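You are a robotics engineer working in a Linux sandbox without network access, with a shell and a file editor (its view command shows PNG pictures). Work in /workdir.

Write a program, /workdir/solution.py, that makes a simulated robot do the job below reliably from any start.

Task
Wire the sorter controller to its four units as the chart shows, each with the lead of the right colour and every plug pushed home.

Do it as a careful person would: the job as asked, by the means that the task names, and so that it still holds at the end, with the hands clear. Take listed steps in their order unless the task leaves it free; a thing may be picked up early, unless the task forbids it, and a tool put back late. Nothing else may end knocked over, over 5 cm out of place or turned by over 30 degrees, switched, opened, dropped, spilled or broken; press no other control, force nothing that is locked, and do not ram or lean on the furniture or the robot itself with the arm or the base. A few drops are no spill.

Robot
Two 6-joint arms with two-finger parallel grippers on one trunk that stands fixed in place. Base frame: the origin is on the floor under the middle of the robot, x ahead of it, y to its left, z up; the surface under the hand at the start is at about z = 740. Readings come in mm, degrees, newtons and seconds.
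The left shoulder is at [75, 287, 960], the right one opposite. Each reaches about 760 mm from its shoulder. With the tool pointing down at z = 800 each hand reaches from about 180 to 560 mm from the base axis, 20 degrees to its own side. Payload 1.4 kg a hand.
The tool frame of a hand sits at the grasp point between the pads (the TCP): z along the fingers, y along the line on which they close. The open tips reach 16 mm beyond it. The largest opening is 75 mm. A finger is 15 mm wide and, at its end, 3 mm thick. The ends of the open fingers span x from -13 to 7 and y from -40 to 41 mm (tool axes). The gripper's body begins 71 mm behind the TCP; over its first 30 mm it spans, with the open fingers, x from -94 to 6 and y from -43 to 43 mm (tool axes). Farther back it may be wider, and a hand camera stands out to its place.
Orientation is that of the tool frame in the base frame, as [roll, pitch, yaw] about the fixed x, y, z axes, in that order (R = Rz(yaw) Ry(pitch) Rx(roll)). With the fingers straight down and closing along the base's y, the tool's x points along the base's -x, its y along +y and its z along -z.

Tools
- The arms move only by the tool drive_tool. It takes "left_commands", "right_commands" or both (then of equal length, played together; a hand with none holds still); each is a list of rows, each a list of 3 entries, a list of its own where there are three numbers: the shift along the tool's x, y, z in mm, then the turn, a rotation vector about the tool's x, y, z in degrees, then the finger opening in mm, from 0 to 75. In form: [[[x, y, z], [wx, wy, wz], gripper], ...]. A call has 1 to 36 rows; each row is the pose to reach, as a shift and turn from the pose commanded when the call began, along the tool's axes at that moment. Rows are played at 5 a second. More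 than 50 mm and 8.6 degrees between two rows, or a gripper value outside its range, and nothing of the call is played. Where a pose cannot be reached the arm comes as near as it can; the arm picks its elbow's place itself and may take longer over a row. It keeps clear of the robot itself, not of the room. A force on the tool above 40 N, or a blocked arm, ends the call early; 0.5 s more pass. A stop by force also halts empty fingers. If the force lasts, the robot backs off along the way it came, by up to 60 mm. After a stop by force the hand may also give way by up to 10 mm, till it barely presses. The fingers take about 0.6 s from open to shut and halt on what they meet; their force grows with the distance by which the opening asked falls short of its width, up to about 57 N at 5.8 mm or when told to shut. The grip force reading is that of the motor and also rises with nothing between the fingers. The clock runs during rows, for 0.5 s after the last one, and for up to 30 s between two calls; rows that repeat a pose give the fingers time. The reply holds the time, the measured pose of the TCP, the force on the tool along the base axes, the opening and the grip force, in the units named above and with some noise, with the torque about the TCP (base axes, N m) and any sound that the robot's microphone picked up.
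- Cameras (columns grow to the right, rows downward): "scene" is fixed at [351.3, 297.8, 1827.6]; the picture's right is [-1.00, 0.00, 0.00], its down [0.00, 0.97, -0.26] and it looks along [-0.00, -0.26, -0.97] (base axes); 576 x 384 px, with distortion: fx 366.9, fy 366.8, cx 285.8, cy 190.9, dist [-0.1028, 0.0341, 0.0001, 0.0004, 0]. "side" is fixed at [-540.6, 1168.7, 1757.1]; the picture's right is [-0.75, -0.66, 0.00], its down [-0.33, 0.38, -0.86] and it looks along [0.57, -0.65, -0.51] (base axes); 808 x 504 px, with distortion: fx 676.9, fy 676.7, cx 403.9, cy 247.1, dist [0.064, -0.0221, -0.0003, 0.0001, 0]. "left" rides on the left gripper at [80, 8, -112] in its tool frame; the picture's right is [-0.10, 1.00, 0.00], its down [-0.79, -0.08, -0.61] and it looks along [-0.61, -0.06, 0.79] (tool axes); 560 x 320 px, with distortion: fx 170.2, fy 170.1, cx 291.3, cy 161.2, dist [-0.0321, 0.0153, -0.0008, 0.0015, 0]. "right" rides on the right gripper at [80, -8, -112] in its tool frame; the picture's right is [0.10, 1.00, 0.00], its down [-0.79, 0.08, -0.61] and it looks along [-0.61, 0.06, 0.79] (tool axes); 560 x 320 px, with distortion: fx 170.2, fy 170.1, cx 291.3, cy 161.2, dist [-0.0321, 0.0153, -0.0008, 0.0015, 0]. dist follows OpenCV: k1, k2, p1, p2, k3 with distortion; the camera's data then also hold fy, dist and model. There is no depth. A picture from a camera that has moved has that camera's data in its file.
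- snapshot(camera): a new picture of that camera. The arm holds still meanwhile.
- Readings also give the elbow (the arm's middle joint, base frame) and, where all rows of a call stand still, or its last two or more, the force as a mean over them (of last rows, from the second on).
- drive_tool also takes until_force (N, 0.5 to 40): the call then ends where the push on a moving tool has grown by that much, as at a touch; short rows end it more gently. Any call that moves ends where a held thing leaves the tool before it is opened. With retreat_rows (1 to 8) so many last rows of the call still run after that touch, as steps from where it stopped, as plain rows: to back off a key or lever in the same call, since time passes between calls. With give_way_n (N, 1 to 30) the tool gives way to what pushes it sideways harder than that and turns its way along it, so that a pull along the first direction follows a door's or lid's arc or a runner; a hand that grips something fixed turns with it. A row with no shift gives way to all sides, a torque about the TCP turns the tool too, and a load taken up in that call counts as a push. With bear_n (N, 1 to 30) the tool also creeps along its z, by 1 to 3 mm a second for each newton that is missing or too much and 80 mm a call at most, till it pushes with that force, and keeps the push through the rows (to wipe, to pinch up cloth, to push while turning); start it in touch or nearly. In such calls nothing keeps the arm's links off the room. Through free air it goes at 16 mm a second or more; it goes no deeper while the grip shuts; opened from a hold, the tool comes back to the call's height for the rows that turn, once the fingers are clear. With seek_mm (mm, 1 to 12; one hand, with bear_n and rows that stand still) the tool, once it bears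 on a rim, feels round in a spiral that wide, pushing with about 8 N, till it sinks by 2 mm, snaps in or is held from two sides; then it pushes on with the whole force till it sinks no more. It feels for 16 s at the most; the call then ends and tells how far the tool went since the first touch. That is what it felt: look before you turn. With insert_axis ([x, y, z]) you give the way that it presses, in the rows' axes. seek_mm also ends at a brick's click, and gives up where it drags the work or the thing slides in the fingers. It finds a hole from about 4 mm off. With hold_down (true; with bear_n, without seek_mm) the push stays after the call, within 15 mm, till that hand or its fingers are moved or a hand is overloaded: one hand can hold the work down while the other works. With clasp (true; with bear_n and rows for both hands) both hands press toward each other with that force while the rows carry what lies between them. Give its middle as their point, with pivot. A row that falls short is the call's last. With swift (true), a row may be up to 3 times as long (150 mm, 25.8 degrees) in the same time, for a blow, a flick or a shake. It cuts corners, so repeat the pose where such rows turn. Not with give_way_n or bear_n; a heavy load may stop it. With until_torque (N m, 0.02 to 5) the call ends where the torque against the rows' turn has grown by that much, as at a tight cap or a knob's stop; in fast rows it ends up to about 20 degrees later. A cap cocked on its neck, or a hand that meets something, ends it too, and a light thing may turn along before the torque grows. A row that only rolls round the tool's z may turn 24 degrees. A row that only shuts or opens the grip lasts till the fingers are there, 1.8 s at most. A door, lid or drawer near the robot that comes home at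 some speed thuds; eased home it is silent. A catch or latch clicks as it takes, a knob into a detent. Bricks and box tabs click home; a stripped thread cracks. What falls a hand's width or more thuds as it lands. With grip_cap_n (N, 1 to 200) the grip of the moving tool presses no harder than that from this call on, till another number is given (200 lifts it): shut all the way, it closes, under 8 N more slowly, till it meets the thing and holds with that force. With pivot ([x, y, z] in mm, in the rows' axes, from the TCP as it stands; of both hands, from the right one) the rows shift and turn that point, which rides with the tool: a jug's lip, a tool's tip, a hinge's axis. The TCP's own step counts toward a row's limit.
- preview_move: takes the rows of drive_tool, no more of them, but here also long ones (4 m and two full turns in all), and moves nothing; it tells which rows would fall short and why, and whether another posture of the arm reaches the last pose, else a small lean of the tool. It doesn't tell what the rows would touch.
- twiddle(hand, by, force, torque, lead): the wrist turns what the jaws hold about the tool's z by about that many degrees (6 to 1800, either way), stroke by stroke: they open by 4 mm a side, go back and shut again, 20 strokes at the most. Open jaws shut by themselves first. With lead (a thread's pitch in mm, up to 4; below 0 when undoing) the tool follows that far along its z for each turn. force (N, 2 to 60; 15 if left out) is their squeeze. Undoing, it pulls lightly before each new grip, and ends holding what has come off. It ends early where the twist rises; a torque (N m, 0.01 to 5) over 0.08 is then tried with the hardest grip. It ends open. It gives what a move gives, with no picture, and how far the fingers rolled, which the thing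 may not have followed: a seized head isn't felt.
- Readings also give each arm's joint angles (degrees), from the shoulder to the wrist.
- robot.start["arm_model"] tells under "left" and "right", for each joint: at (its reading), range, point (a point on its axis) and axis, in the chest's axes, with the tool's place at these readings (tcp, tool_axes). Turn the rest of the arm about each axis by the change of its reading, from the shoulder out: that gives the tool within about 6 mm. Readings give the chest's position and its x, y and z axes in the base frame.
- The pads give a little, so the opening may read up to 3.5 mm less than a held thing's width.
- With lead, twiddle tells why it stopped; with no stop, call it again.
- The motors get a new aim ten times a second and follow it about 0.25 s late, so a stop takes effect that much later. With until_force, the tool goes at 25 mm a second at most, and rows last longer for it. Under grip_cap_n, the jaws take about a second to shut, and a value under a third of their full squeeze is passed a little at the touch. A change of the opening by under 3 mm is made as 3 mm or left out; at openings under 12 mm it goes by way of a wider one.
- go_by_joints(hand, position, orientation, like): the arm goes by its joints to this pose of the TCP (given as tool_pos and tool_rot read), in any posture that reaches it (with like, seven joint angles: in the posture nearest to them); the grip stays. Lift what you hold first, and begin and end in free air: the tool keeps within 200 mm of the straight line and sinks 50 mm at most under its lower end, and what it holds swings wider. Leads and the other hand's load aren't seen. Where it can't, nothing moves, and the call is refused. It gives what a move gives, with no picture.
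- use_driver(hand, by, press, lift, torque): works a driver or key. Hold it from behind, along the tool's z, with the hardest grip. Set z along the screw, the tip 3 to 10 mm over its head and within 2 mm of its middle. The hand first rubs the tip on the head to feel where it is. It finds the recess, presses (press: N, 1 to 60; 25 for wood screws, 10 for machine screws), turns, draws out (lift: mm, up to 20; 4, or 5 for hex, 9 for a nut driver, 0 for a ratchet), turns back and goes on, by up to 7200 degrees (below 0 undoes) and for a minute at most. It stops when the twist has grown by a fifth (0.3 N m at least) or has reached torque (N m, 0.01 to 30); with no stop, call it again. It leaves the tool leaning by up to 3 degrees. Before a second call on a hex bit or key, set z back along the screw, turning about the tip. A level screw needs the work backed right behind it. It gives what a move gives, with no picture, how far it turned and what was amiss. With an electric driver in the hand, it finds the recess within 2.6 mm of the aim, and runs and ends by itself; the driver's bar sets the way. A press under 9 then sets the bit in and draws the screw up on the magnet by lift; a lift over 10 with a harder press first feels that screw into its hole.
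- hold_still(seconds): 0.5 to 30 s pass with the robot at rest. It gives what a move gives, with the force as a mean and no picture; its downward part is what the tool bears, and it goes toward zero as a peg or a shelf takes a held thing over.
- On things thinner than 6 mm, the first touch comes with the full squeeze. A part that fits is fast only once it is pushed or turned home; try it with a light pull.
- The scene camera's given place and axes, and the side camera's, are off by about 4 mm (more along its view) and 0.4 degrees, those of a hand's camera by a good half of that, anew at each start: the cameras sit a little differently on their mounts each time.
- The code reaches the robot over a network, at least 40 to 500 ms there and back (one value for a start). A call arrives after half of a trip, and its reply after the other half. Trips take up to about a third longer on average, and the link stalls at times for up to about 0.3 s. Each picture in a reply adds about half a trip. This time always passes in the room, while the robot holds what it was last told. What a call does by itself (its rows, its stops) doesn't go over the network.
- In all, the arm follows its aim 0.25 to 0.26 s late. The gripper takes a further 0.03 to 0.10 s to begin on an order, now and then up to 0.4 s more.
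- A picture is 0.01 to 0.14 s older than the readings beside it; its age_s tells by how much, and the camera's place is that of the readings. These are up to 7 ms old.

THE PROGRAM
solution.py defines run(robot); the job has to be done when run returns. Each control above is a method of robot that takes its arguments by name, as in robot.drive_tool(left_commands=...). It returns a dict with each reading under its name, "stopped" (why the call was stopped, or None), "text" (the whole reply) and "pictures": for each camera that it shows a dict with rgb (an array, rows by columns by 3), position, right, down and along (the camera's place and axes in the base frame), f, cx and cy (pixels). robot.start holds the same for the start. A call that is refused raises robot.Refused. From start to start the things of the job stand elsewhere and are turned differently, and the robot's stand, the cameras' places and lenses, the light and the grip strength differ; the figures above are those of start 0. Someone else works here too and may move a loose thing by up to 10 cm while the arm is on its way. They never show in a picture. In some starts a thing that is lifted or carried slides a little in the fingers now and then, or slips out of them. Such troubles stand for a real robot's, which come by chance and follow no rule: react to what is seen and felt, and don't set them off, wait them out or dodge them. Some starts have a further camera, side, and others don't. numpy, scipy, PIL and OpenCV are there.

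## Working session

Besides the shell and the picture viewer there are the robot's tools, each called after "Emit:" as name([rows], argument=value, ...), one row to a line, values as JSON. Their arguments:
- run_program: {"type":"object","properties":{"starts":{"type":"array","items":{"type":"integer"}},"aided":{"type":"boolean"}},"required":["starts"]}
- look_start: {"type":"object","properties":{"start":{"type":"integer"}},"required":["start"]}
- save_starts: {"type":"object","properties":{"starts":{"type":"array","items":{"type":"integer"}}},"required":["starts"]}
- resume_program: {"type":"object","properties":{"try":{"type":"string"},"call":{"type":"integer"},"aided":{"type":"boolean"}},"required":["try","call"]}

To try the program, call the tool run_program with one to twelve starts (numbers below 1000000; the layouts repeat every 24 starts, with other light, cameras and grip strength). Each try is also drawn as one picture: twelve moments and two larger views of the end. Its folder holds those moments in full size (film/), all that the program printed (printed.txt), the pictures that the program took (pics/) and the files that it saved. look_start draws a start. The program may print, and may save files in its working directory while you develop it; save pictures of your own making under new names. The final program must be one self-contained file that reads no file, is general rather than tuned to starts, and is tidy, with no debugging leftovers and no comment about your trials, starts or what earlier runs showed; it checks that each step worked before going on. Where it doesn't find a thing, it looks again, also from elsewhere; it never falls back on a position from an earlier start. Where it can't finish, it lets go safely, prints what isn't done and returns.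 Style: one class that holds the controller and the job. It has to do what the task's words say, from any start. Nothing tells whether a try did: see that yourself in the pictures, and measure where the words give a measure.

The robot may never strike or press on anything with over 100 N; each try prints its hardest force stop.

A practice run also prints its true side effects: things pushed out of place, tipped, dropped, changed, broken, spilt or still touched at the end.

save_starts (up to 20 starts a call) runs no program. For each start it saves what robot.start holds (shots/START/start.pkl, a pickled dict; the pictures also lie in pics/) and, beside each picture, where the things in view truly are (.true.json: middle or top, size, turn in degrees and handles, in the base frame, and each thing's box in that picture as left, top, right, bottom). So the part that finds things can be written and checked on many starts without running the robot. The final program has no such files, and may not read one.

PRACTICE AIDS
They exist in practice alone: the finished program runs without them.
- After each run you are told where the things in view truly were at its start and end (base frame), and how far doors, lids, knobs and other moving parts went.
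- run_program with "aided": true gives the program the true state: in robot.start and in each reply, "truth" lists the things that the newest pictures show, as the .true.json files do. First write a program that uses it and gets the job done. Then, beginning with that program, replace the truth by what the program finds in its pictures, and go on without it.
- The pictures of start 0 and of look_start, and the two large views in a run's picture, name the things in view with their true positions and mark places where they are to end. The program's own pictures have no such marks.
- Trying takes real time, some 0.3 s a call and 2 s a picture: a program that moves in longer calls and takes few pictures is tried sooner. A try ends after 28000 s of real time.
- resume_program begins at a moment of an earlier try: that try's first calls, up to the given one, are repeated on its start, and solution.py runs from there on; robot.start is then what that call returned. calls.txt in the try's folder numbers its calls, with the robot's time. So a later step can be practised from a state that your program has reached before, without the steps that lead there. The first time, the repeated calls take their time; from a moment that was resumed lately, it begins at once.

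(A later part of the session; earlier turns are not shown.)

```bash
cd /workdir && cat runs/011_start*/log.txt | cut -c1-260
```

```text
8 looked 0.94 tip [-113.2 376.8 40.5] err [-0.5 -4.7 0.5][-0.2 -0.4 -0.5] F [-0.9, -0.1, 0.7] w 34.2  
   plug 1.98 [-77.2 384.0 6.9] [1.5 -0.0 -0.3] 0.89
10 looked 0.77 tip [-104.0 384.4 16.3] err [-0.9 1.1 -1.7][0.2 -0.2 0.1] F [-1.0, -1.1, 0.6] w 34.2  
   plug 1.91 [-77.6 384.4 7.1] [3.3 0.2 0.4] 0.72
12 looked 0.90 tip [-100.8 387.8 1.9] err [-3.3 4.5 0.4][0.1 0.2 0.1] F [-1.0, 0.7, 1.7] w 34.2  
   plug 1.82 [-78.7 386.2 7.2] [1.6 -0.4 0.2] 0.87
13 shut tip [-97.9 387.6 3.0]  F [-1.4, 0.0, 0.4] w 15.0  
14   held [-78.4 386.5 8.2] [1.5 -0.2 0.3] 0.8 [0.2 0.6 1.1] 0.87
16 stand 40 tip [-59.8 187.6 33.5] err [-0.5 1.2 1.1][-0.1 -0.1 0.3] F [-0.5, 1.5, 0.6] w 14.8  
17   held [-39.3 185.3 37.4] [-0.2 0.4 0.6] 0.9 [-0.0 0.3 -0.4] 0.91
18 stand 16 tip [-36.5 187.5 32.4] err [-1.2 1.3 -0.6][0.0 0.1 0.2] F [-1.5, 2.1, -0.6] w 14.8  
19   held [-18.8 184.1 37.5] [-0.1 -0.6 0.3] 0.82 [-0.5 0.2 0.4] 0.92
21 observer 0.71 tip [-49.1 85.6 76.8]  F [-1.1, -1.6, -0.1] w 50.0  
22   held [-19.2 184.0 37.7] [0.0 -0.9 0.5] 0.79 [-0.7 -0.2 0.2] 0.92
28 (0, 8) [-12.7 0.2 7.9][-0.1 0.1 0.0] [-9.3 0.5 7.4][0.0 -0.5 0.2] [-3.5, 1.0, -0.1] [-8.2 1.1 8.6][0.0 -0.0 0.1] [-2.7, -0.2, -0.5] 
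30   held [-10.5 185.3 45.8] [-0.1 0.9 0.2] 0.86 [-0.6 0.1 1.0] 0.92
37 (0, 4) [-14.5 0.0 3.0][-0.2 -0.2 -0.0] [-11.3 0.8 1.0][-0.1 -1.1 0.3] [-3.3, 0.8, 0.4] [-9.8 1.3 2.2][0.2 0.0 -0.0] [-3.5, -0.1, -2.3] 
44 (0, 3) [-11.5 0.7 3.9][0.2 0.2 0.1] [-10.9 -0.1 0.5][0.0 -0.8 0.2] [-3.1, 0.2, 0.0] [-10.1 -1.1 0.1][-0.1 0.0 -0.4] [-0.7, -1.2, -2.8] 
51 (0, 2) [-12.1 -1.2 3.7][-0.1 0.0 -0.0] [-10.6 -0.5 0.4][-0.3 -0.8 0.0] [-3.3, 0.6, -0.1] [-9.6 -1.0 0.2][-0.1 0.0 -0.5] [-2.7, -0.2, -3.7] 
58 (0, -4) [-12.8 -0.5 -4.5][-0.1 0.0 0.1] [-10.3 -1.5 -1.9][-0.4 -0.2 -0.1] [-4.6, 1.6, 1.8] [-8.2 -0.9 -0.4][0.1 0.2 -0.3] [-2.3, -0.8, -1.0] 
65 (0, -3) [-12.6 0.9 -2.2][0.2 -0.2 0.0] [-10.1 -1.0 -1.6][-0.3 -0.4 -0.2] [-2.9, 0.8, 2.0] [-7.9 -1.0 -0.3][0.1 0.5 -0.3] [-2.3, -1.5, -0.4] 
72 (0, -2) [-13.6 0.4 -3.4][-0.0 -0.1 0.0] [-10.9 -1.4 -1.4][-0.3 -0.6 -0.1] [-3.3, 1.3, 0.4] [-8.5 -1.0 -0.2][0.1 0.6 -0.4] [-4.2, 0.9, -2.7] 
79 (4, 0) [-13.4 4.9 -0.4][0.1 0.0 -0.0] [-11.1 4.7 -1.8][0.0 -0.8 0.4] [-2.7, 0.7, 0.9] [-9.9 5.2 -0.7][0.3 0.1 0.1] [-3.0, -0.5, -2.1] 
86 (3, 0) [-12.6 3.1 -0.3][-0.1 -0.1 -0.1] [-11.1 3.6 -0.6][-0.3 -0.8 0.1] [-2.7, 0.6, 0.3] [-9.9 3.8 0.9][0.2 0.1 0.1] [-0.7, -2.5, -2.3] 
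93 (2, 0) [-11.9 2.1 2.1][0.1 0.1 -0.0] [-11.0 3.1 -2.4][-0.2 -0.9 0.5] [-3.8, 0.9, 0.3] [-9.9 3.5 -1.7][0.1 0.0 0.2] [-3.2, -1.2, 0.7] 
100 (-4, 0) [-13.8 -4.6 0.6][-0.1 -0.2 -0.0] [-11.5 -0.2 -2.6][0.3 -1.1 0.7] [-3.0, 1.2, 0.4] [-8.5 -1.4 -0.2][0.5 0.5 0.2] [-1.1, -0.5, -0.1] 
107 (-3, 0) [-12.9 -3.7 1.0][-0.1 0.0 -0.2] [-11.0 -1.5 -1.5][0.0 -0.9 0.6] [-3.5, 0.8, 0.3] [-8.2 -1.3 -0.1][0.4 0.4 0.4] [-1.8, -0.8, -1.2] 
114 (-2, 0) [-13.8 -2.3 -0.1][-0.1 -0.1 0.1] [-10.1 -0.6 -2.8][-0.1 -0.9 0.1] [-2.1, 0.0, 1.1] [-8.4 -1.0 0.2][0.1 0.1 -0.1] [-2.7, 0.1, -2.1] 
121 (0, 1) [-13.0 0.0 1.6][0.1 0.2 -0.0] [-11.0 0.9 -0.1][0.2 -0.6 0.3] [-3.2, 1.0, 0.8] [-9.1 -0.8 0.1][0.0 0.1 -0.5] [-2.6, -1.0, -2.6] 
129 (0, 0) [-12.1 -0.5 0.8][-0.0 0.0 -0.1] [-12.9 -0.3 -4.5][-0.3 -1.2 0.1] [-2.8, 1.0, -0.1] [-9.4 -1.0 0.2][0.1 0.7 -0.7] [-1.2, -1.8, -2.6] 
131   held [-9.4 184.0 38.5] [-0.1 1.8 -0.5] 0.79 [-0.2 0.1 0.9] 0.87
132 peak 8 [-8.4 -1.0 -0.5][0.0 0.3 -0.5] [-2.7, 0.8, -1.8] []
133 peak 12 [-7.3 -0.9 -0.5][0.1 0.3 -0.5] [-2.4, -0.2, -0.3] []
135 peak 16 [-5.4 -1.0 -0.5][0.0 0.3 -0.7] [-2.6, 1.2, -3.0] []
136 peak 20 [-1.2 -1.0 -0.3][0.3 0.9 -0.5] [-1.7, 1.0, -2.2] ['heard: snap']
138 peak 25 [-0.9 -0.6 -0.5][0.0 0.2 -0.3] [-4.7, 0.9, -3.5] []
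139 peak 30 [-2.6 -0.6 -0.8][-0.5 -1.3 -1.5] [-0.6, -0.9, -4.8] ['stops so far: 1', 'stopped in row 15 (left hand): the arm was blocked; the commanded pose is now the measured one']
141   held [-2.4 184.2 38.5] [-0.4 -0.7 -1.3] 0.72 [-1.0 -0.7 -0.1] 0.93
143 opened tip [-14.0 187.7 34.9] err [17.0 1.5 2.9][0.7 2.3 0.8] F [-0.9, -1.1, -0.1] w 29.8  
151 looked 0.87 tip [-120.1 444.5 40.0] err [-2.5 3.4 -0.0][0.1 -0.6 -0.2] F [-2.6, -0.5, 1.2] w 33.8  
   plug 2.1 [-84.0 439.5 6.8] [-3.3 1.1 0.1] 0.73
153 looked 0.80 tip [-115.4 444.9 19.5] err [-5.5 3.8 1.5][0.2 -0.5 0.2] F [-2.2, -1.5, 0.8] w 33.8  
   plug 2.1 [-83.9 440.6 6.4] [-5.0 0.6 -0.1] 0.88
155 looked 0.85 tip [-106.2 444.2 2.1] err [-2.3 1.9 0.6][-0.2 -0.3 0.4] F [-2.0, -0.1, 2.0] w 33.8  
   plug 1.99 [-85.7 441.0 7.7] [-5.4 1.1 0.6] 0.75
156 shut tip [-104.4 444.3 2.1]  F [0.1, -0.1, 0.7] w 15.0  
157   held [-86.0 441.1 9.0] [-6.2 1.9 0.6] 0.8 [-0.5 0.0 1.5] 0.85
159 stand 40 tip [-61.8 294.2 31.2] err [-3.1 3.0 -0.1][-0.1 -0.3 0.2] F [-1.3, -0.3, 0.5] w 15.0  
160   held [-41.6 291.4 37.6] [-1.1 -0.2 0.5] 0.82 [-0.5 -0.0 0.3] 0.88
161 stand 16 tip [-37.4 293.7 29.3] err [-3.2 2.7 -1.7][-0.1 -0.6 0.1] F [-2.1, 0.5, -0.2] w 15.0  
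162   held [-20.0 290.3 36.6] [-0.9 0.6 0.1] 0.84 [-0.8 -0.2 0.5] 0.84
164 observer 0.70 tip [-45.4 191.3 73.9]  F [-2.3, -1.6, 0.7] w 50.0  
165   held [-19.7 290.3 36.7] [-1.2 1.1 0.2] 0.84 [-0.3 -0.1 0.1] 0.86
172 (0, 8) [-16.0 0.1 8.1][0.0 0.1 -0.2] [-11.5 0.5 8.2][0.1 -0.2 -0.0] [-2.8, 0.2, 0.3] [-10.2 1.2 9.5][0.1 0.3 0.1] [-2.5, -1.0, -0.1] 
174   held [-11.3 290.3 44.8] [0.0 0.8 -0.2] 0.88 [0.4 0.1 -0.1] 0.8
181 (0, 4) [-16.8 0.1 2.5][0.1 -0.1 0.2] [-12.7 0.9 2.1][0.3 -0.6 0.3] [-2.6, -0.4, 0.2] [-11.6 1.1 3.6][0.3 0.3 0.2] [-1.0, -1.3, -0.9] 
188 (0, 3) [-16.6 0.7 3.3][0.0 0.1 -0.0] [-12.6 0.2 1.7][0.1 -0.6 0.2] [-2.1, 0.2, -0.1] [-11.3 0.8 2.6][0.2 0.2 0.1] [-4.0, -0.5, -0.5] 
195 (0, 2) [-16.0 -0.3 2.1][0.0 0.1 0.2] [-12.6 0.1 0.2][0.0 -0.7 0.1] [-2.4, 0.1, 1.1] [-11.3 1.1 0.9][0.3 0.2 -0.1] [-2.0, -0.6, -0.8] 
202 (0, -4) [-17.3 0.6 -5.7][0.1 -0.2 0.1] [-12.5 -0.1 -3.4][0.0 -0.6 0.1] [-2.8, 1.1, 0.7] [-10.6 -0.3 -1.5][0.2 0.2 0.1] [-4.1, -0.5, 0.6] 
209 (0, -3) [-16.9 0.2 -2.4][-0.1 -0.2 0.2] [-12.6 0.2 -3.9][0.0 -0.3 0.1] [-2.3, 0.1, 1.2] [-11.6 0.8 -2.5][0.2 0.3 -0.2] [-3.9, -0.3, -0.5] 
216 (0, -2) [-17.6 -0.1 -2.9][0.1 -0.3 0.1] [-10.9 -1.1 -1.1][0.0 -0.4 -0.0] [-3.2, 0.9, 3.3] [-8.5 -0.5 0.4][0.0 0.5 -0.2] [-3.4, 0.3, -0.2] 
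223 (4, 0) [-16.9 4.4 0.1][0.1 -0.1 0.1] [-13.0 4.2 -1.7][-0.1 -0.6 -0.1] [-3.1, 0.0, 0.5] [-11.7 4.7 -0.7][0.1 0.1 -0.1] [-3.7, 1.0, -1.5] 
230 (3, 0) [-17.6 4.1 -0.4][0.1 -0.2 0.1] [-13.0 3.2 -0.5][-0.0 -0.5 -0.1] [-3.1, 0.7, 0.4] [-11.7 3.6 0.7][0.2 0.2 -0.1] [-2.0, 0.6, -1.8] 
237 (2, 0) [-17.2 2.5 -1.1][0.0 -0.3 0.1] [-13.0 2.2 -0.3][0.0 -0.4 0.1] [-2.5, 0.0, 0.1] [-11.5 2.6 0.4][0.3 0.3 0.1] [-3.9, -0.2, -0.8] 
244 (-4, 0) [-16.4 -4.1 -1.8][0.1 -0.2 -0.1] [-12.9 -4.1 -3.8][0.1 -0.8 0.2] [-2.9, 1.7, 0.7] [-10.9 -2.3 -1.6][0.5 0.2 0.6] [-3.8, 0.1, -0.8] 
251 (-3, 0) [-17.3 -4.1 -3.8][-0.0 -0.6 0.5] [-12.8 -2.8 -4.0][0.2 -0.9 0.6] [-0.4, -0.6, 1.2] [-11.6 -2.1 -2.4][0.4 0.1 0.4] [-1.7, -0.7, 0.2] 
258 (-2, 0) [-18.8 -2.8 -5.2][-0.1 -0.7 0.4] [-12.9 -0.6 -4.0][0.2 -1.1 0.2] [-2.7, 0.3, 1.2] [-11.8 0.2 -3.6][0.3 -0.2 0.3] [-2.1, -0.5, 0.2] 
265 (0, 1) [-18.3 0.3 -3.4][0.1 -0.6 0.4] [-12.8 1.5 -3.3][0.3 -1.1 0.5] [-2.7, 1.1, -0.4] [-11.7 2.3 -2.3][0.3 0.1 0.3] [-2.9, -0.6, -1.1] 
273 (0, 0) [-20.6 0.7 -6.2][-0.2 -1.2 0.4] [-13.2 -0.1 -4.7][-0.0 -1.0 0.3] [-1.7, -1.0, 0.8] [-12.1 0.7 -3.8][0.2 -0.1 0.3] [-2.5, -0.5, -1.2] 
275   held [-12.2 290.9 34.4] [0.4 -0.7 0.4] 0.86 [-0.3 0.1 -0.1] 0.78
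276 peak 8 [-12.0 0.7 -3.5][0.2 -0.1 0.4] [-3.1, 0.6, 0.1] ['stops so far: 1']
277 peak 12 [-11.9 0.7 -3.2][-0.0 -0.2 0.5] [-4.4, 1.4, -0.5] ['stops so far: 1']
279 peak 16 [-11.9 0.7 -3.2][-0.0 -0.2 0.5] [-4.1, -0.1, 0.5] ['stops so far: 1']
280 peak 20 [-12.0 0.3 -3.2][-0.1 -0.2 0.5] [-3.4, -0.7, 0.3] ['stops so far: 1']
282 peak 25 [-25.1 4.0 -6.0][-0.5 -3.2 1.1] [-2.7, -0.2, 0.7] ['stops so far: 2', 'stopped in row 15 (left hand): the arm was blocked; the commanded pose is now the measured one']
283 peak 30 [-16.6 0.6 5.9][0.1 1.4 -0.9] [-2.0, -0.3, 0.1] ['stops so far: 3', 'stopped in row 15 (left hand): the arm was blocked; the commanded pose is now the measured one']
285   held [-14.4 290.0 47.0] [0.7 1.2 -0.9] 0.85 [1.8 -0.6 2.3] 0.8
287 opened tip [-25.0 292.6 32.2] err [8.3 1.6 1.4][0.0 2.7 -0.9] F [-0.4, -0.9, 0.7] w 30.0  
```

```bash
cd /workdir && ls && wc -l src/* exp/* && cat src/00_head.py src/10_geo.py src/20_arm.py
```

```text
base.py
cal0.py
cal_arm.py
cal_box.py
cal_plug.py
dev.py
exp
geo.py
kin.py
lay.py
mk.py
montage.py
pics
runs
shots
show.py
solution.py
src
start0
t_bad.py
t_col.py
t_d.py
t_fric.py
t_h.py
t_look.py
t_plug.py
t_row.py
t_scale.py
t_stiff.py
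t_w.py
v
   58 src/00_head.py
   58 src/10_geo.py
   87 src/20_arm.py
  104 src/30_motion.py
  283 src/40_view.py
  124 src/50_plugs.py
   17 exp/common.py
   56 exp/e1.py
   32 exp/e2.py
   52 exp/e3.py
   23 exp/rec.py
   11 exp/survey.py
  905 total
"""Wires the sorter controller to its four units as the wiring chart shows.

Units are millimetres and degrees; poses are 4 x 4 matrices. The world is the frame of
the row of boxes: its origin lies on the bench under the middle of the controller's
front, x points into the boxes, y to the left and z up. The arms' readings are several
degrees off, so every hand picture is matched to the row and corrects them.
"""
from types import SimpleNamespace

import cv2
import numpy as np
from scipy.linalg import expm
from scipy.spatial.transform import Rotation


class SorterWiring:
    """The controller of both arms and the wiring job."""

    HANDS = ("left", "right")
    CHART = {"white": ("A", "BELT"), "yellow": ("B", "SENSOR"),
             "blue": ("C", "COUNTER"), "red": ("D", "GATES")}
    BENCH_Z = 740.0

    # Boxes: middle along the row, width, depth, height, colour.
    BOXES = ((290.0, 75.6, 57.6, 73.4, "black"), (185.0, 75.6, 57.6, 73.4, "orange"),
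             (0.0, 215.8, 65.5, 77.4, "grey"), (-185.0, 75.6, 57.6, 73.4, "green"),
             (-290.0, 75.6, 57.6, 73.4, "blue"))
    SOCKETS = {"SENSOR": 290.0, "GATES": 185.0, "A": 75.0, "B": 25.0,
               "C": -25.0, "D": -75.0, "BELT": -185.0, "COUNTER": -290.0}
    SOCKET_Z = 37.8
    HUES = {"red": (2, 13), "orange": (24, 11), "yellow": (47, 14),
            "green": (140, 35), "blue": (220, 22)}

    # A plug's frame lies in the middle of its body's front, with x along its pin.
    BODY = np.array([28.0, 16.0, 14.0])
    PIN = {"white": 10.0, "red": 10.0, "yellow": 13.0, "blue": 13.0}
    ROUND = ("white", "red")

    # Corners of a finger in the tool frame, y counted from its pad.
    FINGER = np.array([(7, 0, 16), (7, 2.5, 16), (-6, 0, 15), (-6, 2.5, 15), (6, 7, -11),
                       (6, 24, -48), (6, 24, -66), (6, 0, -66), (-46, 0, -27),
                       (-46, 8, -27), (-80, 0, -66), (-80, 24, -66)], float)
    FINGER_OUTLINE = (((7.0, 2.3, 14.0), (6.5, 6.6, -10.0)), ((6.0, 8.0, -13.0), (6.0, 22.0, -44.0)),
                      ((-8.0, 0.0, 13.0), (-44.0, 0.0, -25.0)), ((7.0, 0.6, 16.0), (7.0, 1.4, 16.0)))
    FINGERTIP = np.array([7.0, 0.0, 16.0])
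    TILT = 38.0

    # How far each joint trails its command: with the way it turns, and regardless of it.
    FRICTION = np.array([0.22, 0.65, 0.45, 0.42, 0.38, 0.24])
    STIFFNESS = np.array([80.0, 80, 80, 10, 10, 10])  # N m for each radian
    DROOP = np.array([-0.08, -0.12, -0.05, 0.0, -0.05, -0.06])

    def __init__(self, robot):
        self.robot = robot
        self.reading = robot.start
        self.row = np.eye(4)
        self.arms = {hand: self.new_arm(hand) for hand in self.HANDS}

    # ------------------------------------------------------------------ geometry

    @staticmethod
    def pose(position=(0, 0, 0), yaw=0.0, pitch=0.0, roll=0.0):
        """A pose from a position and angles; a positive pitch raises the x axis."""
        matrix = np.eye(4)
        matrix[:3, :3] = Rotation.from_euler("xyz", [roll, -pitch, yaw], degrees=True).as_matrix()
        matrix[:3, 3] = position
        return matrix

    @staticmethod
    def angles(pose):
        """Yaw, pitch and roll of a pose."""
        roll, pitch, yaw = Rotation.from_matrix(pose[:3, :3]).as_euler("xyz", degrees=True)
        return np.array([yaw, -pitch, roll])

    @staticmethod
    def apply(pose, points):
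        return np.asarray(points, float) @ pose[:3, :3].T + pose[:3, 3]

    @staticmethod
    def screw(twist):
        """The motion of a twist: three turns in radians, then three shifts."""
        a, b, c, x, y, z = twist
        return expm(np.array([[0, -c, b, x], [c, 0, -a, y], [-b, a, 0, z], [0, 0, 0, 0]], float))

    @staticmethod
    def unit(vectors):
        return vectors / (np.linalg.norm(vectors, axis=-1, keepdims=True) + 1e-9)

    @staticmethod
    def grid(*axes):
        return np.stack(np.meshgrid(*axes, indexing="ij"), -1).reshape(-1, len(axes))

    def hand_pose(self, tip, yaw=0.0, tilt=None, roll=0.0):
        """The tool pose that has the fingertips at a point, leaning forward by the tilt."""
        level = self.pose(tip, yaw, 0, roll)
        lean = self.pose(pitch=self.TILT if tilt is None else tilt)
        return level @ lean @ np.diag([-1.0, 1, -1, 1]) @ self.pose(-self.FINGERTIP)

    def row_solids(self):
        return [(np.array([0, y - width / 2, 0]), np.array([depth, y + width / 2, height]))
                for y, width, depth, height, _ in self.BOXES]

    def body_solid(self):
        return self.BODY * [-1, -0.5, -0.5], self.BODY * [0, 0.5, 0.5]

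    @staticmethod
    def behind(solids, eye, points, inset=2.0):
        """Which points are hidden from the eye by any of the solids."""
        sight = eye - points + 1e-9
        hidden = np.zeros(len(points), bool)
        for low, high in solids:
            one, other = (low + inset - points) / sight, (high - inset - points) / sight
            enter, leave = np.minimum(one, other).max(1), np.maximum(one, other).min(1)
            hidden |= (enter < leave) & (leave > 0) & (enter < 1)
        return hidden

    # ------------------------------------------------------------------ arm model

    def new_arm(self, hand):
        """An arm's geometry and the estimate of how far its readings are off.

        The error's terms are six joint offsets, the sag of two joints, a shift of
        the arm's foot, and a turn and a shift that hold near the last picture only.
        """
        model = self.robot.start["arm_model"][hand]
        chest = np.array(self.robot.start["chest position"], float)
        joints = [i for i, (low, high) in enumerate(model["range"]) if high > low]
        home = np.eye(4)
        home[:3, :3] = Rotation.from_matrix(np.array(model["tool_axes"]).T).as_matrix()
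        home[:3, 3] = chest + model["tcp"]
        spread = np.r_[np.radians([1.0, 2, 2, 3, 3, 3, 1.5, 1]), 10, 10, 3, np.zeros(6)]
        return SimpleNamespace(
            joints=joints, home=home, at=np.array(model["at"])[joints],
            limits=np.array(model["range"])[joints], points=np.array(model["point"])[joints] + chest,
            axes=self.unit(np.array(model["axis"])[joints]), error=np.zeros(17),
            doubt=np.diag(spread ** 2), last_seen=np.zeros(3), mount=np.zeros(3), droop=self.DROOP.copy(),
            commanded=self.read_pose(hand), opening=min(75.0, self.reading[hand + "_width"]))

    def read_pose(self, hand):
        """The tool's pose in the base frame as the motors read it."""
        roll, pitch, yaw = self.reading[hand + "_tool_rot"]
        return self.pose(self.reading[hand + "_tool_pos"], yaw, -pitch, roll)

    def read_joints(self, hand):
        return np.array(self.reading[hand + "_joint angles"], float)[self.arms[hand].joints]

    def chain(self, hand, joints):
        """Tool pose, joint axes and points on them, in the base frame."""
        arm = self.arms[hand]
        turns = Rotation.from_rotvec(arm.axes * (joints - arm.at)[:, None], degrees=True).as_matrix()
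        moved, axes, points = np.eye(4), [], []
        for axis, point, turn in zip(arm.axes, arm.points, turns):
            axes.append(moved[:3, :3] @ axis)
            points.append(self.apply(moved, point))
            step = np.eye(4)
            step[:3, :3], step[:3, 3] = turn, point - turn @ point
            moved = moved @ step
        return moved @ arm.home, np.array(axes), np.array(points)

    def solve_joints(self, hand, target, joints=(0.0, 30, 110, 0, 90, 0)):
        """Joint angles for a base-frame tool pose, and by how much they miss it."""
        limits = self.arms[hand].limits
        joints = np.array(joints)
        for _ in range(25):
            tool, axes, points = self.chain(hand, joints)
            turn = Rotation.from_matrix(target[:3, :3] @ tool[:3, :3].T).as_rotvec()
            miss = np.r_[200 * turn, target[:3, 3] - tool[:3, 3]]
            if np.linalg.norm(miss) < 0.02:
                break
            slope = np.c_[200 * axes, np.cross(axes, tool[:3, 3] - points)].T
            step = np.degrees(np.linalg.solve(slope.T @ slope + 50 * np.eye(6), slope.T @ miss))
            step /= max(1.0, np.abs(step).max() / 25)
            joints = np.clip(joints + step, limits[:, 0], limits[:, 1])
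        return joints, np.linalg.norm(miss)

    def error_terms(self, hand, joints):
        """The world twist that each term of the arm's error causes."""
        tool, axes, points = self.chain(hand, joints)
        to_world = np.linalg.inv(self.row)
        axes, points = axes @ to_world[:3, :3].T, self.apply(to_world, points)
        tcp = self.apply(to_world, tool[:3, 3])
        offsets = np.c_[axes, np.cross(points, axes)]
        load = np.sum(np.cross(points[4] - points, [0, 0, -1]) * axes, 1) / 400
        shifts = np.c_[np.zeros((3, 3)), np.eye(3)]
        turns = np.c_[np.eye(3), np.cross(tcp, np.eye(3))]
        return np.vstack([offsets, (offsets * load[:, None])[1:3], shifts, turns, shifts]).T

    def correction(self, hand, joints):
        """What turns a base-frame pose as read into the true pose in the world."""
        twist = self.error_terms(hand, joints) @ self.arms[hand].error
        return self.screw(twist) @ np.linalg.inv(self.row)

    def tool(self, hand):
        """The true pose of the tool."""
        return self.correction(hand, self.read_joints(hand)) @ self.read_pose(hand)

    def as_read(self, hand, target):
        """The pose that the motors read when the tool truly has the target pose."""
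        aim = self.row @ target
        for _ in range(2):
            aim = np.linalg.inv(self.correction(hand, self.solve_joints(hand, aim)[0])) @ target
        return aim
```

```bash
cd /workdir && cat src/30_motion.py src/40_view.py
```

```text
    # ------------------------------------------------------------------ motion

    @staticmethod
    def line(start, end, step):
        """Poses in even steps after the start, up to and with the end."""
        shift = end[:3, 3] - start[:3, 3]
        turn = Rotation.from_matrix(start[:3, :3].T @ end[:3, :3]).as_rotvec(degrees=True)
        count = int(max(1, np.ceil(np.linalg.norm(shift) / step),
                        np.ceil(np.linalg.norm(turn) / min(5.0, step / 3 + 1))))
        poses = np.tile(start, (count, 1, 1))
        shares = np.arange(1, count + 1)[:, None] / count
        poses[:, :3, :3] = start[:3, :3] @ Rotation.from_rotvec(shares * turn, degrees=True).as_matrix()
        poses[:, :3, 3] += shares * shift
        return list(poses)

    def play(self, hand, poses, **options):
        """Drives through base-frame poses; tells whether nothing stopped the arm."""
        arm = self.arms[hand]
        for first in range(0, len(poses), 36):
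            part = poses[first:first + 36]
            steps = [np.linalg.inv(arm.commanded) @ pose for pose in part]
            rows = [[step[:3, 3].tolist(), Rotation.from_matrix(step[:3, :3]).as_rotvec(degrees=True).tolist(),
                     float(arm.opening)] for step in steps]
            self.reading = self.robot.drive_tool(**{hand + "_commands": rows}, **options)
            arm.commanded = part[-1]
            if self.reading["stopped"] or "bear_n" in options:
                arm.commanded = self.read_pose(hand)
                return not self.reading["stopped"]
        return True

    def force(self, hand):
        return np.linalg.norm(self.reading[hand + "_wrist_force"])

    def led(self, hand, pose, joints, lead):
        """The command that lies ahead of a base-frame pose by so much in each joint."""
        return self.chain(hand, joints + lead)[0] @ np.linalg.inv(self.chain(hand, joints)[0]) @ pose

    def move(self, hand, *targets, step=25.0, **options):
        """Takes the tool through world poses along straight lines.

        Friction makes each joint trail its command, so the command leads by as much.
        """
        arm, path = self.arms[hand], [self.read_pose(hand)]
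        for target in targets:
            path += self.line(path[-1], self.as_read(hand, target), step)
        joints = self.solve_joints(hand, path[0], self.read_joints(hand))[0]
        lead = self.solve_joints(hand, arm.commanded, joints)[0] - joints - arm.droop
        slack = np.clip(lead, -1.3 * self.FRICTION, 1.3 * self.FRICTION)
        if np.abs(lead - slack).max() > 1.0 and self.force(hand) < 3.5:
            arm.commanded = self.led(hand, path[0], joints, slack + arm.droop)
        commands = [arm.commanded]
        for pose in path[1:]:
            before, joints = joints, self.solve_joints(hand, pose, joints)[0]
            way = np.sign(joints - before)
            wanted = way * np.maximum(way * slack, 0.8 * self.FRICTION)
            slack += (wanted - slack) * np.clip(np.abs(joints - before) / 0.1, 0, 1)
            commands += self.line(commands[-1], self.led(hand, pose, joints, slack + arm.droop), 45.0)
        return self.play(hand, commands[1:] + commands[-1:], **options)

    def quiver(self, rows, first=1.9, last=0.7):
        """Joint leads that swing to and fro and die away, which shakes off the friction."""
        swing = np.linspace(first, last, rows) * (-1.0) ** (np.arange(rows) // 2)
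        return np.outer(swing, self.FRICTION * [1, 1, -1, 1, 1, 1])

    def settle(self, hand, target, within=0.6, tries=3):
        """Brings the tool to rest at a pose near by, in free air."""
        arm, aim = self.arms[hand], self.as_read(hand, target)
        joints = self.solve_joints(hand, aim, self.read_joints(hand))[0]
        for _ in range(tries):
            if self.tip_gap(hand, target) < within:
                return True
            poses = [self.led(hand, aim, joints, arm.droop + lead) for lead in [*self.quiver(12), 0]]
            if not self.play(hand, self.line(arm.commanded, poses[0], 10.0)[:-1] + poses):
                return False
            short = joints - self.solve_joints(hand, self.read_pose(hand), joints)[0]
            if self.force(hand) < 4:
                arm.droop = np.clip(arm.droop + 0.6 * short, -0.8, 0.8)
        return self.tip_gap(hand, target) < 2 * within

    def press(self, hand, target, point, forces, shake=0.0):
        """Holds a world pose and pushes at a point along x, with one force for each row.

        The joints are soft, so each is commanded ahead by what it gives under the force.
        """
        arm, aim = self.arms[hand], self.as_read(hand, target)
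        joints = self.solve_joints(hand, aim, self.read_joints(hand))[0]
        tool, axes, points = self.chain(hand, joints)
        to_base = tool @ np.linalg.inv(target)
        levers = np.cross(axes, self.apply(to_base, point) - points) @ to_base[:3, 0] / 1000
        leads = np.outer(forces, np.degrees(levers / self.STIFFNESS)) + self.quiver(len(forces), shake, shake / 2)
        poses = [arm.commanded]
        for lead in leads:
            poses += self.line(poses[-1], self.led(hand, aim, joints, lead + arm.droop), 45.0)
        return self.play(hand, poses[1:])

    def tip_gap(self, hand, target):
        return np.linalg.norm(self.apply(self.tool(hand), self.FINGERTIP) - self.apply(target, self.FINGERTIP))

    def set_fingers(self, hand, opening, **options):
        arm = self.arms[hand]
        arm.opening = opening
        self.play(hand, [arm.commanded] * 3, **options)
        return self.reading[hand + "_width"]

    # ------------------------------------------------------------------ pictures

    def take(self, camera):
        """A new picture; its pose is the camera's in the base frame as given."""
        picture = self.robot.snapshot(camera=camera)["pictures"][camera]
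        pose = np.eye(4)
        axes = np.array([picture["right"], picture["down"], picture["along"]], float).T
        pose[:3, :3], pose[:3, 3] = Rotation.from_matrix(axes).as_matrix(), picture["position"]
        rgb = np.asarray(picture["rgb"], np.float32) / 255
        return SimpleNamespace(
            pose=pose, rgb=rgb, tone=cv2.GaussianBlur(np.sqrt(rgb), (0, 0), 0.5),
            focus=np.array([picture["f"], picture.get("fy", picture["f"])]),
            centre=np.array([picture["cx"], picture["cy"]]),
            dist=np.array(picture.get("dist", np.zeros(5)), float),
            free=np.ones(rgb.shape[:2], np.float32), colours={})

    @staticmethod
    def project(view, points):
        """Pixels of points in the camera's frame; those far out of view go to -1000."""
        depth = np.maximum(points[..., 2], 1e-3)
        x, y = points[..., 0] / depth, points[..., 1] / depth
        k1, k2, p1, p2, k3 = view.dist
        r = np.minimum(x * x + y * y, 1e3)
        scale = 1 + r * (k1 + r * (k2 + r * k3))
        bent = np.stack([x * scale + 2 * p1 * x * y + p2 * (r + 2 * x * x),
                         y * scale + p1 * (r + 2 * y * y) + 2 * p2 * x * y], -1)
        seen = (points[..., 2] > 5) & (r < 2.5 * np.sum((view.centre / view.focus) ** 2))
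        return np.where(seen[..., None], bent * view.focus + view.centre, -1000.0)

    def pixels(self, view, points):
        return self.project(view, self.apply(np.linalg.inv(view.pose), points))

    def on_plane(self, view, pixels, height):
        """Where the rays through pixels meet a level plane, and how far away that is."""
        matrix = np.array([[view.focus[0], 0, view.centre[0]], [0, view.focus[1], view.centre[1]], [0, 0, 1]])
        flat = cv2.undistortPoints(np.float32(pixels).reshape(-1, 1, 2), matrix, view.dist).reshape(-1, 2)
        rays = np.c_[flat, np.ones(len(flat))] @ view.pose[:3, :3].T
        depth = (height - view.pose[2, 3]) / np.minimum(rays[:, 2], -0.02)
        return view.pose[:3, 3] + rays * depth[:, None], depth

    @staticmethod
    def sample(image, pixels, method=cv2.INTER_LINEAR):
        """The image's values at a list or a table of pixels; zero outside."""
        table = np.float32(pixels if pixels.ndim == 3 else pixels[:, None])
        if not table.size:
            return np.zeros(pixels.shape[:-1] + image.shape[2:], np.float32)
        values = cv2.remap(image, table[..., 0], table[..., 1], method)
        return values if pixels.ndim == 3 else values[:, 0]

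    @staticmethod
    def paint(image, pixels, value):
        """Fills the convex hull of the pixels."""
        pixels = pixels[pixels[:, 0] > -999]
        if len(pixels) > 2:
            cv2.fillConvexPoly(image, cv2.convexHull(np.int32(np.round(pixels * 8))), value, cv2.LINE_8, 3)

    def paint_solid(self, view, image, solid, value):
        self.paint(image, self.pixels(view, self.grid(*np.linspace(*solid, 5).T)), value)

    def sort_colours(self, view, bench):
        """Maps of how well each pixel fits each colour, given the bench's pixels."""
        plain = np.median(view.rgb[bench], axis=0)
        balanced = cv2.GaussianBlur(view.rgb / plain, (0, 0), 0.6).astype(np.float32)
        hue, saturation, value = cv2.split(cv2.cvtColor(balanced, cv2.COLOR_RGB2HSV))
        vivid = np.clip((saturation - 0.25) / 0.2, 0, 1) * np.clip((value - 0.08) / 0.1, 0, 1)
        for name, (middle, width) in self.HUES.items():
            view.colours[name] = vivid * np.clip((width - np.abs((hue - middle + 180) % 360 - 180)) / 4, 0, 1)
        view.brightness, view.pale = balanced.mean(2), np.clip((0.25 - saturation) / 0.1, 0, 1)
        view.colours["black"] = (1 - vivid) * np.clip((0.55 - value) / 0.2, 0, 1)
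        view.colours["grey"] = (1 - vivid) * np.clip((0.95 - value) / 0.15, 0, 1)

    # ------------------------------------------------------------------ fitting outlines

    def solid_edges(self, solid, radius, eye, spacing):
        """Points, directions and weights along the visible edges of a rounded box."""
        low, high = solid[0] + radius, solid[1] - radius
        found = []
        for axis, one, other in ((0, 1, 2), (1, 0, 2), (2, 0, 1)):
            count = max(3, int((high[axis] - low[axis]) / spacing))
            share, side_a, side_b = self.grid((np.arange(count) + 1) / (count + 1), (-1, 1), (-1, 1)).T
            along, face_a, face_b = np.eye(3)[axis], np.outer(side_a, np.eye(3)[one]), np.outer(side_b, np.eye(3)[other])
            points = (low + high) / 2 + (high - low) / 2 * (face_a + face_b + np.outer(2 * share - 1, along))
            sight = self.unit(eye - points)
            facing = np.sort([np.sum(sight * face_a, 1), np.sum(sight * face_b, 1)], axis=0)
            rim = self.unit(np.cross(sight, along))
            rim *= np.sign(np.sum(rim * (face_a + face_b), 1))[:, None]
            outline = facing[0] < 0.04
            points += radius * np.where(outline[:, None], rim, self.unit(face_a + face_b))
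            shown = (facing[1] > 0.1) & (outline | (facing[0] > 0.15))
            found.append(np.c_[points, np.tile(along, (len(points), 1)), np.where(outline, 1.0, 0.4)][shown])
        return np.vstack(found)

    def row_edges(self, eye, reach):
        solids = self.row_solids()
        edges = np.vstack([self.solid_edges(solid, 3.2, eye, 6.0) for solid in solids])
        if reach < 2.6:
            turn = np.arange(8) * np.pi / 4
            ring = np.c_[0 * turn, 2.7 * np.cos(turn), 2.7 * np.sin(turn), 0 * turn, -np.sin(turn), np.cos(turn)]
            slot = [(0, y, z, 0, 1, 0) for y in (-3.7, 0, 3.7) for z in (-4, 4)]
            slot += [(0, y, z, 0, 0, 1) for y in (-6.1, 6.1) for z in (-2, 0, 2)]
            for colour, names in self.CHART.items():
                shape = ring if colour in self.ROUND else np.array(slot)
                for name in names:
                    placed = shape + (0, self.SOCKETS[name], self.SOCKET_Z, 0, 0, 0)
                    edges = np.vstack([edges, np.c_[placed, np.ones(len(shape))]])
        return edges[~self.behind(solids, eye, edges[:, :3])]

    def plug_edges(self, eye, reach):
        low, high = self.body_solid()
        return self.solid_edges((low + 0.2, high - 0.2), 1.2, eye, 1.5)

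    def find_edges(self, view, pixels, normals, reach):
        """Offset and strength of the best edge along each pixel's normal."""
        offsets = np.arange(-reach - 1, reach + 1.01, 0.25)
        line = pixels[:, None] + offsets[:, None] * normals[:, None]
        aside = normals[:, None, ::-1] * (-1, 1)
        profile = sum(self.sample(view.tone, line + k * aside, cv2.INTER_CUBIC) for k in (-1, 0, 1)) / 3
        slope, offsets = np.linalg.norm(profile[:, 4:] - profile[:, :-4], axis=2), offsets[3:-3]
        before, middle, after = slope[:, :-2], slope[:, 1:-1], slope[:, 2:]
        merit = np.where((middle >= after) & (middle > before), middle * np.exp(-0.7 * (offsets / reach) ** 2), 0)
        best = np.arange(len(merit)), merit.argmax(1)
        bend = np.minimum(before[best] - 2 * middle[best] + after[best], -1e-9)
        fine = np.clip(0.125 * (before[best] - after[best]) / bend, -0.25, 0.25)
        return offsets[best[1]] + fine, np.where(merit[best] > 0, middle[best], 0)

    def fit(self, view, edges_of, placed, prior, reaches, free=None):
        """Refines a thing's pose in the camera's frame until its edges match the picture.

        The prior is the covariance of a twist in the thing's own frame. The result holds
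        that twist, the new pose, the information gained and the share of edges that agree.
        """
        free = view.free if free is None else free
        twist, gained, agree, count = np.zeros(6), np.zeros((6, 6)), 0.0, 0
        stiffness = np.linalg.inv(prior)
        for reach in reaches:
            pose = placed @ self.screw(twist)
            edges = edges_of(np.linalg.inv(pose)[:3, 3], reach)
            pixels = self.project(view, self.apply(pose, edges[:, :3]))
            shown = self.sample(free, pixels) > 0.99
            edges, pixels, count = edges[shown], pixels[shown], int(shown.sum())
            if count < 6:
                break
            points = edges[:, :3]
            along = self.unit(self.project(view, self.apply(pose, points + 0.1 * edges[:, 3:6])) - pixels)
            normals = along[:, ::-1] * (-1, 1)
            offsets, strength = self.find_edges(view, pixels, normals, reach)
            weights = edges[:, 6] * np.clip((strength - 0.015) / 0.06, 0, 1)
            motions = [1e-4 * np.cross(axis, points) for axis in np.eye(3)] + list(1e-4 * np.eye(3))
            slope = np.stack([np.sum((self.project(view, self.apply(pose, points + motion)) - pixels) * normals, 1)
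                              for motion in motions], 1) / 1e-4
            step = np.zeros(6)
            for _ in range(8):
                trust = weights / (1 + ((slope @ step - offsets) / (reach / 4)) ** 2) / (reach / 2) ** 2
                gained = slope.T @ (slope * trust[:, None])
                step = np.linalg.solve(gained + stiffness, slope.T @ (trust * offsets) - stiffness @ twist)
            twist = twist + step
            close = (np.abs(slope @ step - offsets) < 0.7) & (strength > 0.025)
            agree = np.sum(close * edges[:, 6]) / np.sum(edges[:, 6])
        return SimpleNamespace(twist=twist, pose=placed @ self.screw(twist), gained=gained, agree=agree, count=count)

    # ------------------------------------------------------------------ finding the row

    def row_scores(self, view, candidates):
        """How well the boxes' colours are met for each camera pose among the candidates."""
        eye, solids = np.mean([pose[:3, 3] for pose in candidates], axis=0), self.row_solids()
        inverse = np.linalg.inv(np.array(candidates))
        scores = np.zeros(len(candidates))
        for (low, high), box in zip(solids, self.BOXES):
            share = self.grid(*[np.linspace(0, 1, 4)] * 3)
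            points = low + (high - low) * share[np.any((share == 0) | (share == 1), axis=1)]
            points = points[~self.behind(solids, eye, points)]
            pixels = self.project(view, points @ inverse[:, :3, :3].transpose(0, 2, 1) + inverse[:, None, :3, 3])
            match = np.where(view.free > 0, view.colours[box[4]], 0.4).astype(np.float32)
            weight = 1.0 if box[4] in self.HUES else 0.4
            if len(points):
                scores += weight * self.sample(cv2.GaussianBlur(match, (0, 0), 1.0), pixels).mean(1)
        return scores

    def find_row(self, camera):
        """Places the row of boxes in the base frame from a fixed camera's picture."""
        view = self.take(camera)
        bench = np.zeros(view.free.shape, np.uint8)
        self.paint_solid(view, bench, (np.array([380, -450, self.BENCH_Z]), np.array([650, 450, self.BENCH_Z])), 1)
        self.sort_colours(view, bench > 0)
        best = np.array([500.0, 0, 0])
        for span, step in (((160, 240, 12), (10, 10, 4)), ((12, 12, 3), (3, 3, 1))):
            options = best + self.grid(*[np.arange(-a, a + 0.1, b) for a, b in zip(span, step)])
            scores = self.row_scores(view, [np.linalg.inv(self.pose((x, y, self.BENCH_Z), yaw)) @ view.pose
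                                            for x, y, yaw in options])
            best = options[scores.argmax()]
        row = self.pose((best[0], best[1], self.BENCH_Z), best[2])
        prior = np.diag([1e-4, 1e-4, 0.02, 6, 6, 0.01]) ** 2
        found = self.fit(view, self.row_edges, np.linalg.inv(view.pose) @ row, prior, (3, 3, 3))
        return view.pose @ found.pose, scores.max()

    def finger_edges(self, width):
        edges = []
        for side in (1, -1):
            for ends in self.FINGER_OUTLINE:
                ends = (np.array(ends) + (0, width / 2, 0)) * (1, side, 1)
                edges += [np.r_[point, self.unit(ends[1] - ends[0]), 1.0] for point in np.linspace(*ends, 8)]
        return np.array(edges)

    def hand_view(self, hand):
        """A hand camera's picture with its place on the tool and the gripper masked out."""
        view = self.take(hand)
        view.on_tool = self.pose(self.arms[hand].mount) @ np.linalg.inv(self.read_pose(hand)) @ view.pose
        view.pose = self.tool(hand) @ view.on_tool
        to_camera = np.linalg.inv(view.on_tool)
        half = self.reading[hand + "_width"] / 2
        parts = [(self.FINGER + (0, half, 0)) * (1, side, 1) for side in (1, -1)]
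        parts.append(self.grid((-90, 10), (-50, 50), (-130, -100, -58)))
        for part in parts:
            self.paint(view.free, self.project(view, self.apply(to_camera, part)), 0.0)
        view.unblocked = view.free.copy()
        view.free = cv2.erode(view.free, np.ones((7, 7)), borderValue=0.0)
        return view

    def calibrate_mount(self, hand):
        """Finds from the fingers' outline how the camera sits on the hand."""
        view = self.hand_view(hand)
        edges = self.finger_edges(self.reading[hand + "_width"])
        prior = np.diag([1e-4, 1e-4, 1e-4, 2, 2, 2]) ** 2
        found = self.fit(view, lambda eye, reach: edges, np.linalg.inv(view.on_tool), prior,
                         (7, 5, 3, 2, 1.5), np.ones_like(view.free))
        if found.agree > 0.5:
            self.arms[hand].mount = self.arms[hand].mount - found.twist[3:]
        return found.agree > 0.5

    def bench_mask(self, view):
        bench = np.zeros(view.free.shape, np.uint8)
        for y in range(-600, 600, 50):
            self.paint_solid(view, bench, (np.array([-200, y, 0]), np.array([90, y + 50, 0])), 1)
        for solid in self.row_solids():
            self.paint_solid(view, bench, solid, 0)
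        return (bench > 0) & (view.free > 0)

    def look(self, hand):
        """A hand picture, matched to the row; the match also corrects the arm's readings."""
        arm, view = self.arms[hand], self.hand_view(hand)
        self.sort_colours(view, self.bench_mask(view))
        tcp = self.tool(hand)[:3, 3]
        kept = np.exp(-np.linalg.norm(tcp - arm.last_seen) / 100 - 0.05)
        fading = np.r_[np.ones(11), np.full(6, kept)]
        fresh = np.r_[np.zeros(11), np.radians([0.35] * 3), [1.0] * 3] ** 2 * (1 - kept ** 2)
        arm.error, arm.last_seen = arm.error * fading, tcp
        arm.doubt = arm.doubt * np.outer(fading, fading) + np.diag(fresh)
        terms = self.error_terms(hand, self.read_joints(hand))
        prior = terms @ arm.doubt @ terms.T
        guess = self.tool(hand) @ view.on_tool
        found = self.fit(view, self.row_edges, np.linalg.inv(guess), prior, (6, 4, 3, 2, 1.5))
        if found.agree < 0.8:
            found = self.search_row(view, guess, tcp, prior, found)
        view.placed = found.agree > 0.66 and found.count > 40
        if view.placed:
            gain = arm.doubt @ terms.T @ np.linalg.inv(prior)
            left = np.linalg.inv(np.linalg.inv(prior) + found.gained)
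            arm.doubt = arm.doubt - gain @ (prior - left) @ gain.T
            for _ in range(3):
                gap = np.linalg.inv(self.tool(hand) @ view.on_tool @ found.pose)
                arm.error = arm.error + gain @ np.r_[Rotation.from_matrix(gap[:3, :3]).as_rotvec(), gap[:3, 3]]
        view.pose, view.match = self.tool(hand) @ view.on_tool, found
        self.mark_white(view)
        return view

    def search_row(self, view, guess, tcp, prior, best):
        """Looks for a better match of the row by trying turns of the hand about its wrist."""
        wrist = (guess[:3, 3] + tcp) / 2 + (0, 0, 60)
        turns = self.grid(*[np.arange(-8, 8.1, 1.0)] * 3)
        turns = Rotation.from_rotvec(turns, degrees=True).as_matrix()
        candidates = np.tile(guess, (len(turns), 1, 1))
        candidates[:, :3] = turns @ (self.pose(-wrist) @ guess)[:3]
        candidates[:, :3, 3] += wrist
        swing = np.c_[np.eye(3), np.cross(wrist, np.eye(3))].T
        loose = prior + swing @ swing.T * 0.03 ** 2 + np.diag([0, 0, 0, 5, 5, 5]) ** 2
        for index in np.argsort(-self.row_scores(view, candidates))[:24:2]:
            found = self.fit(view, self.row_edges, np.linalg.inv(candidates[index]), loose, (8, 6, 4, 3, 2, 1.5))
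            if found.agree > best.agree + 0.04:
                best = found
            if best.agree > 0.86:
                break
        return best
```

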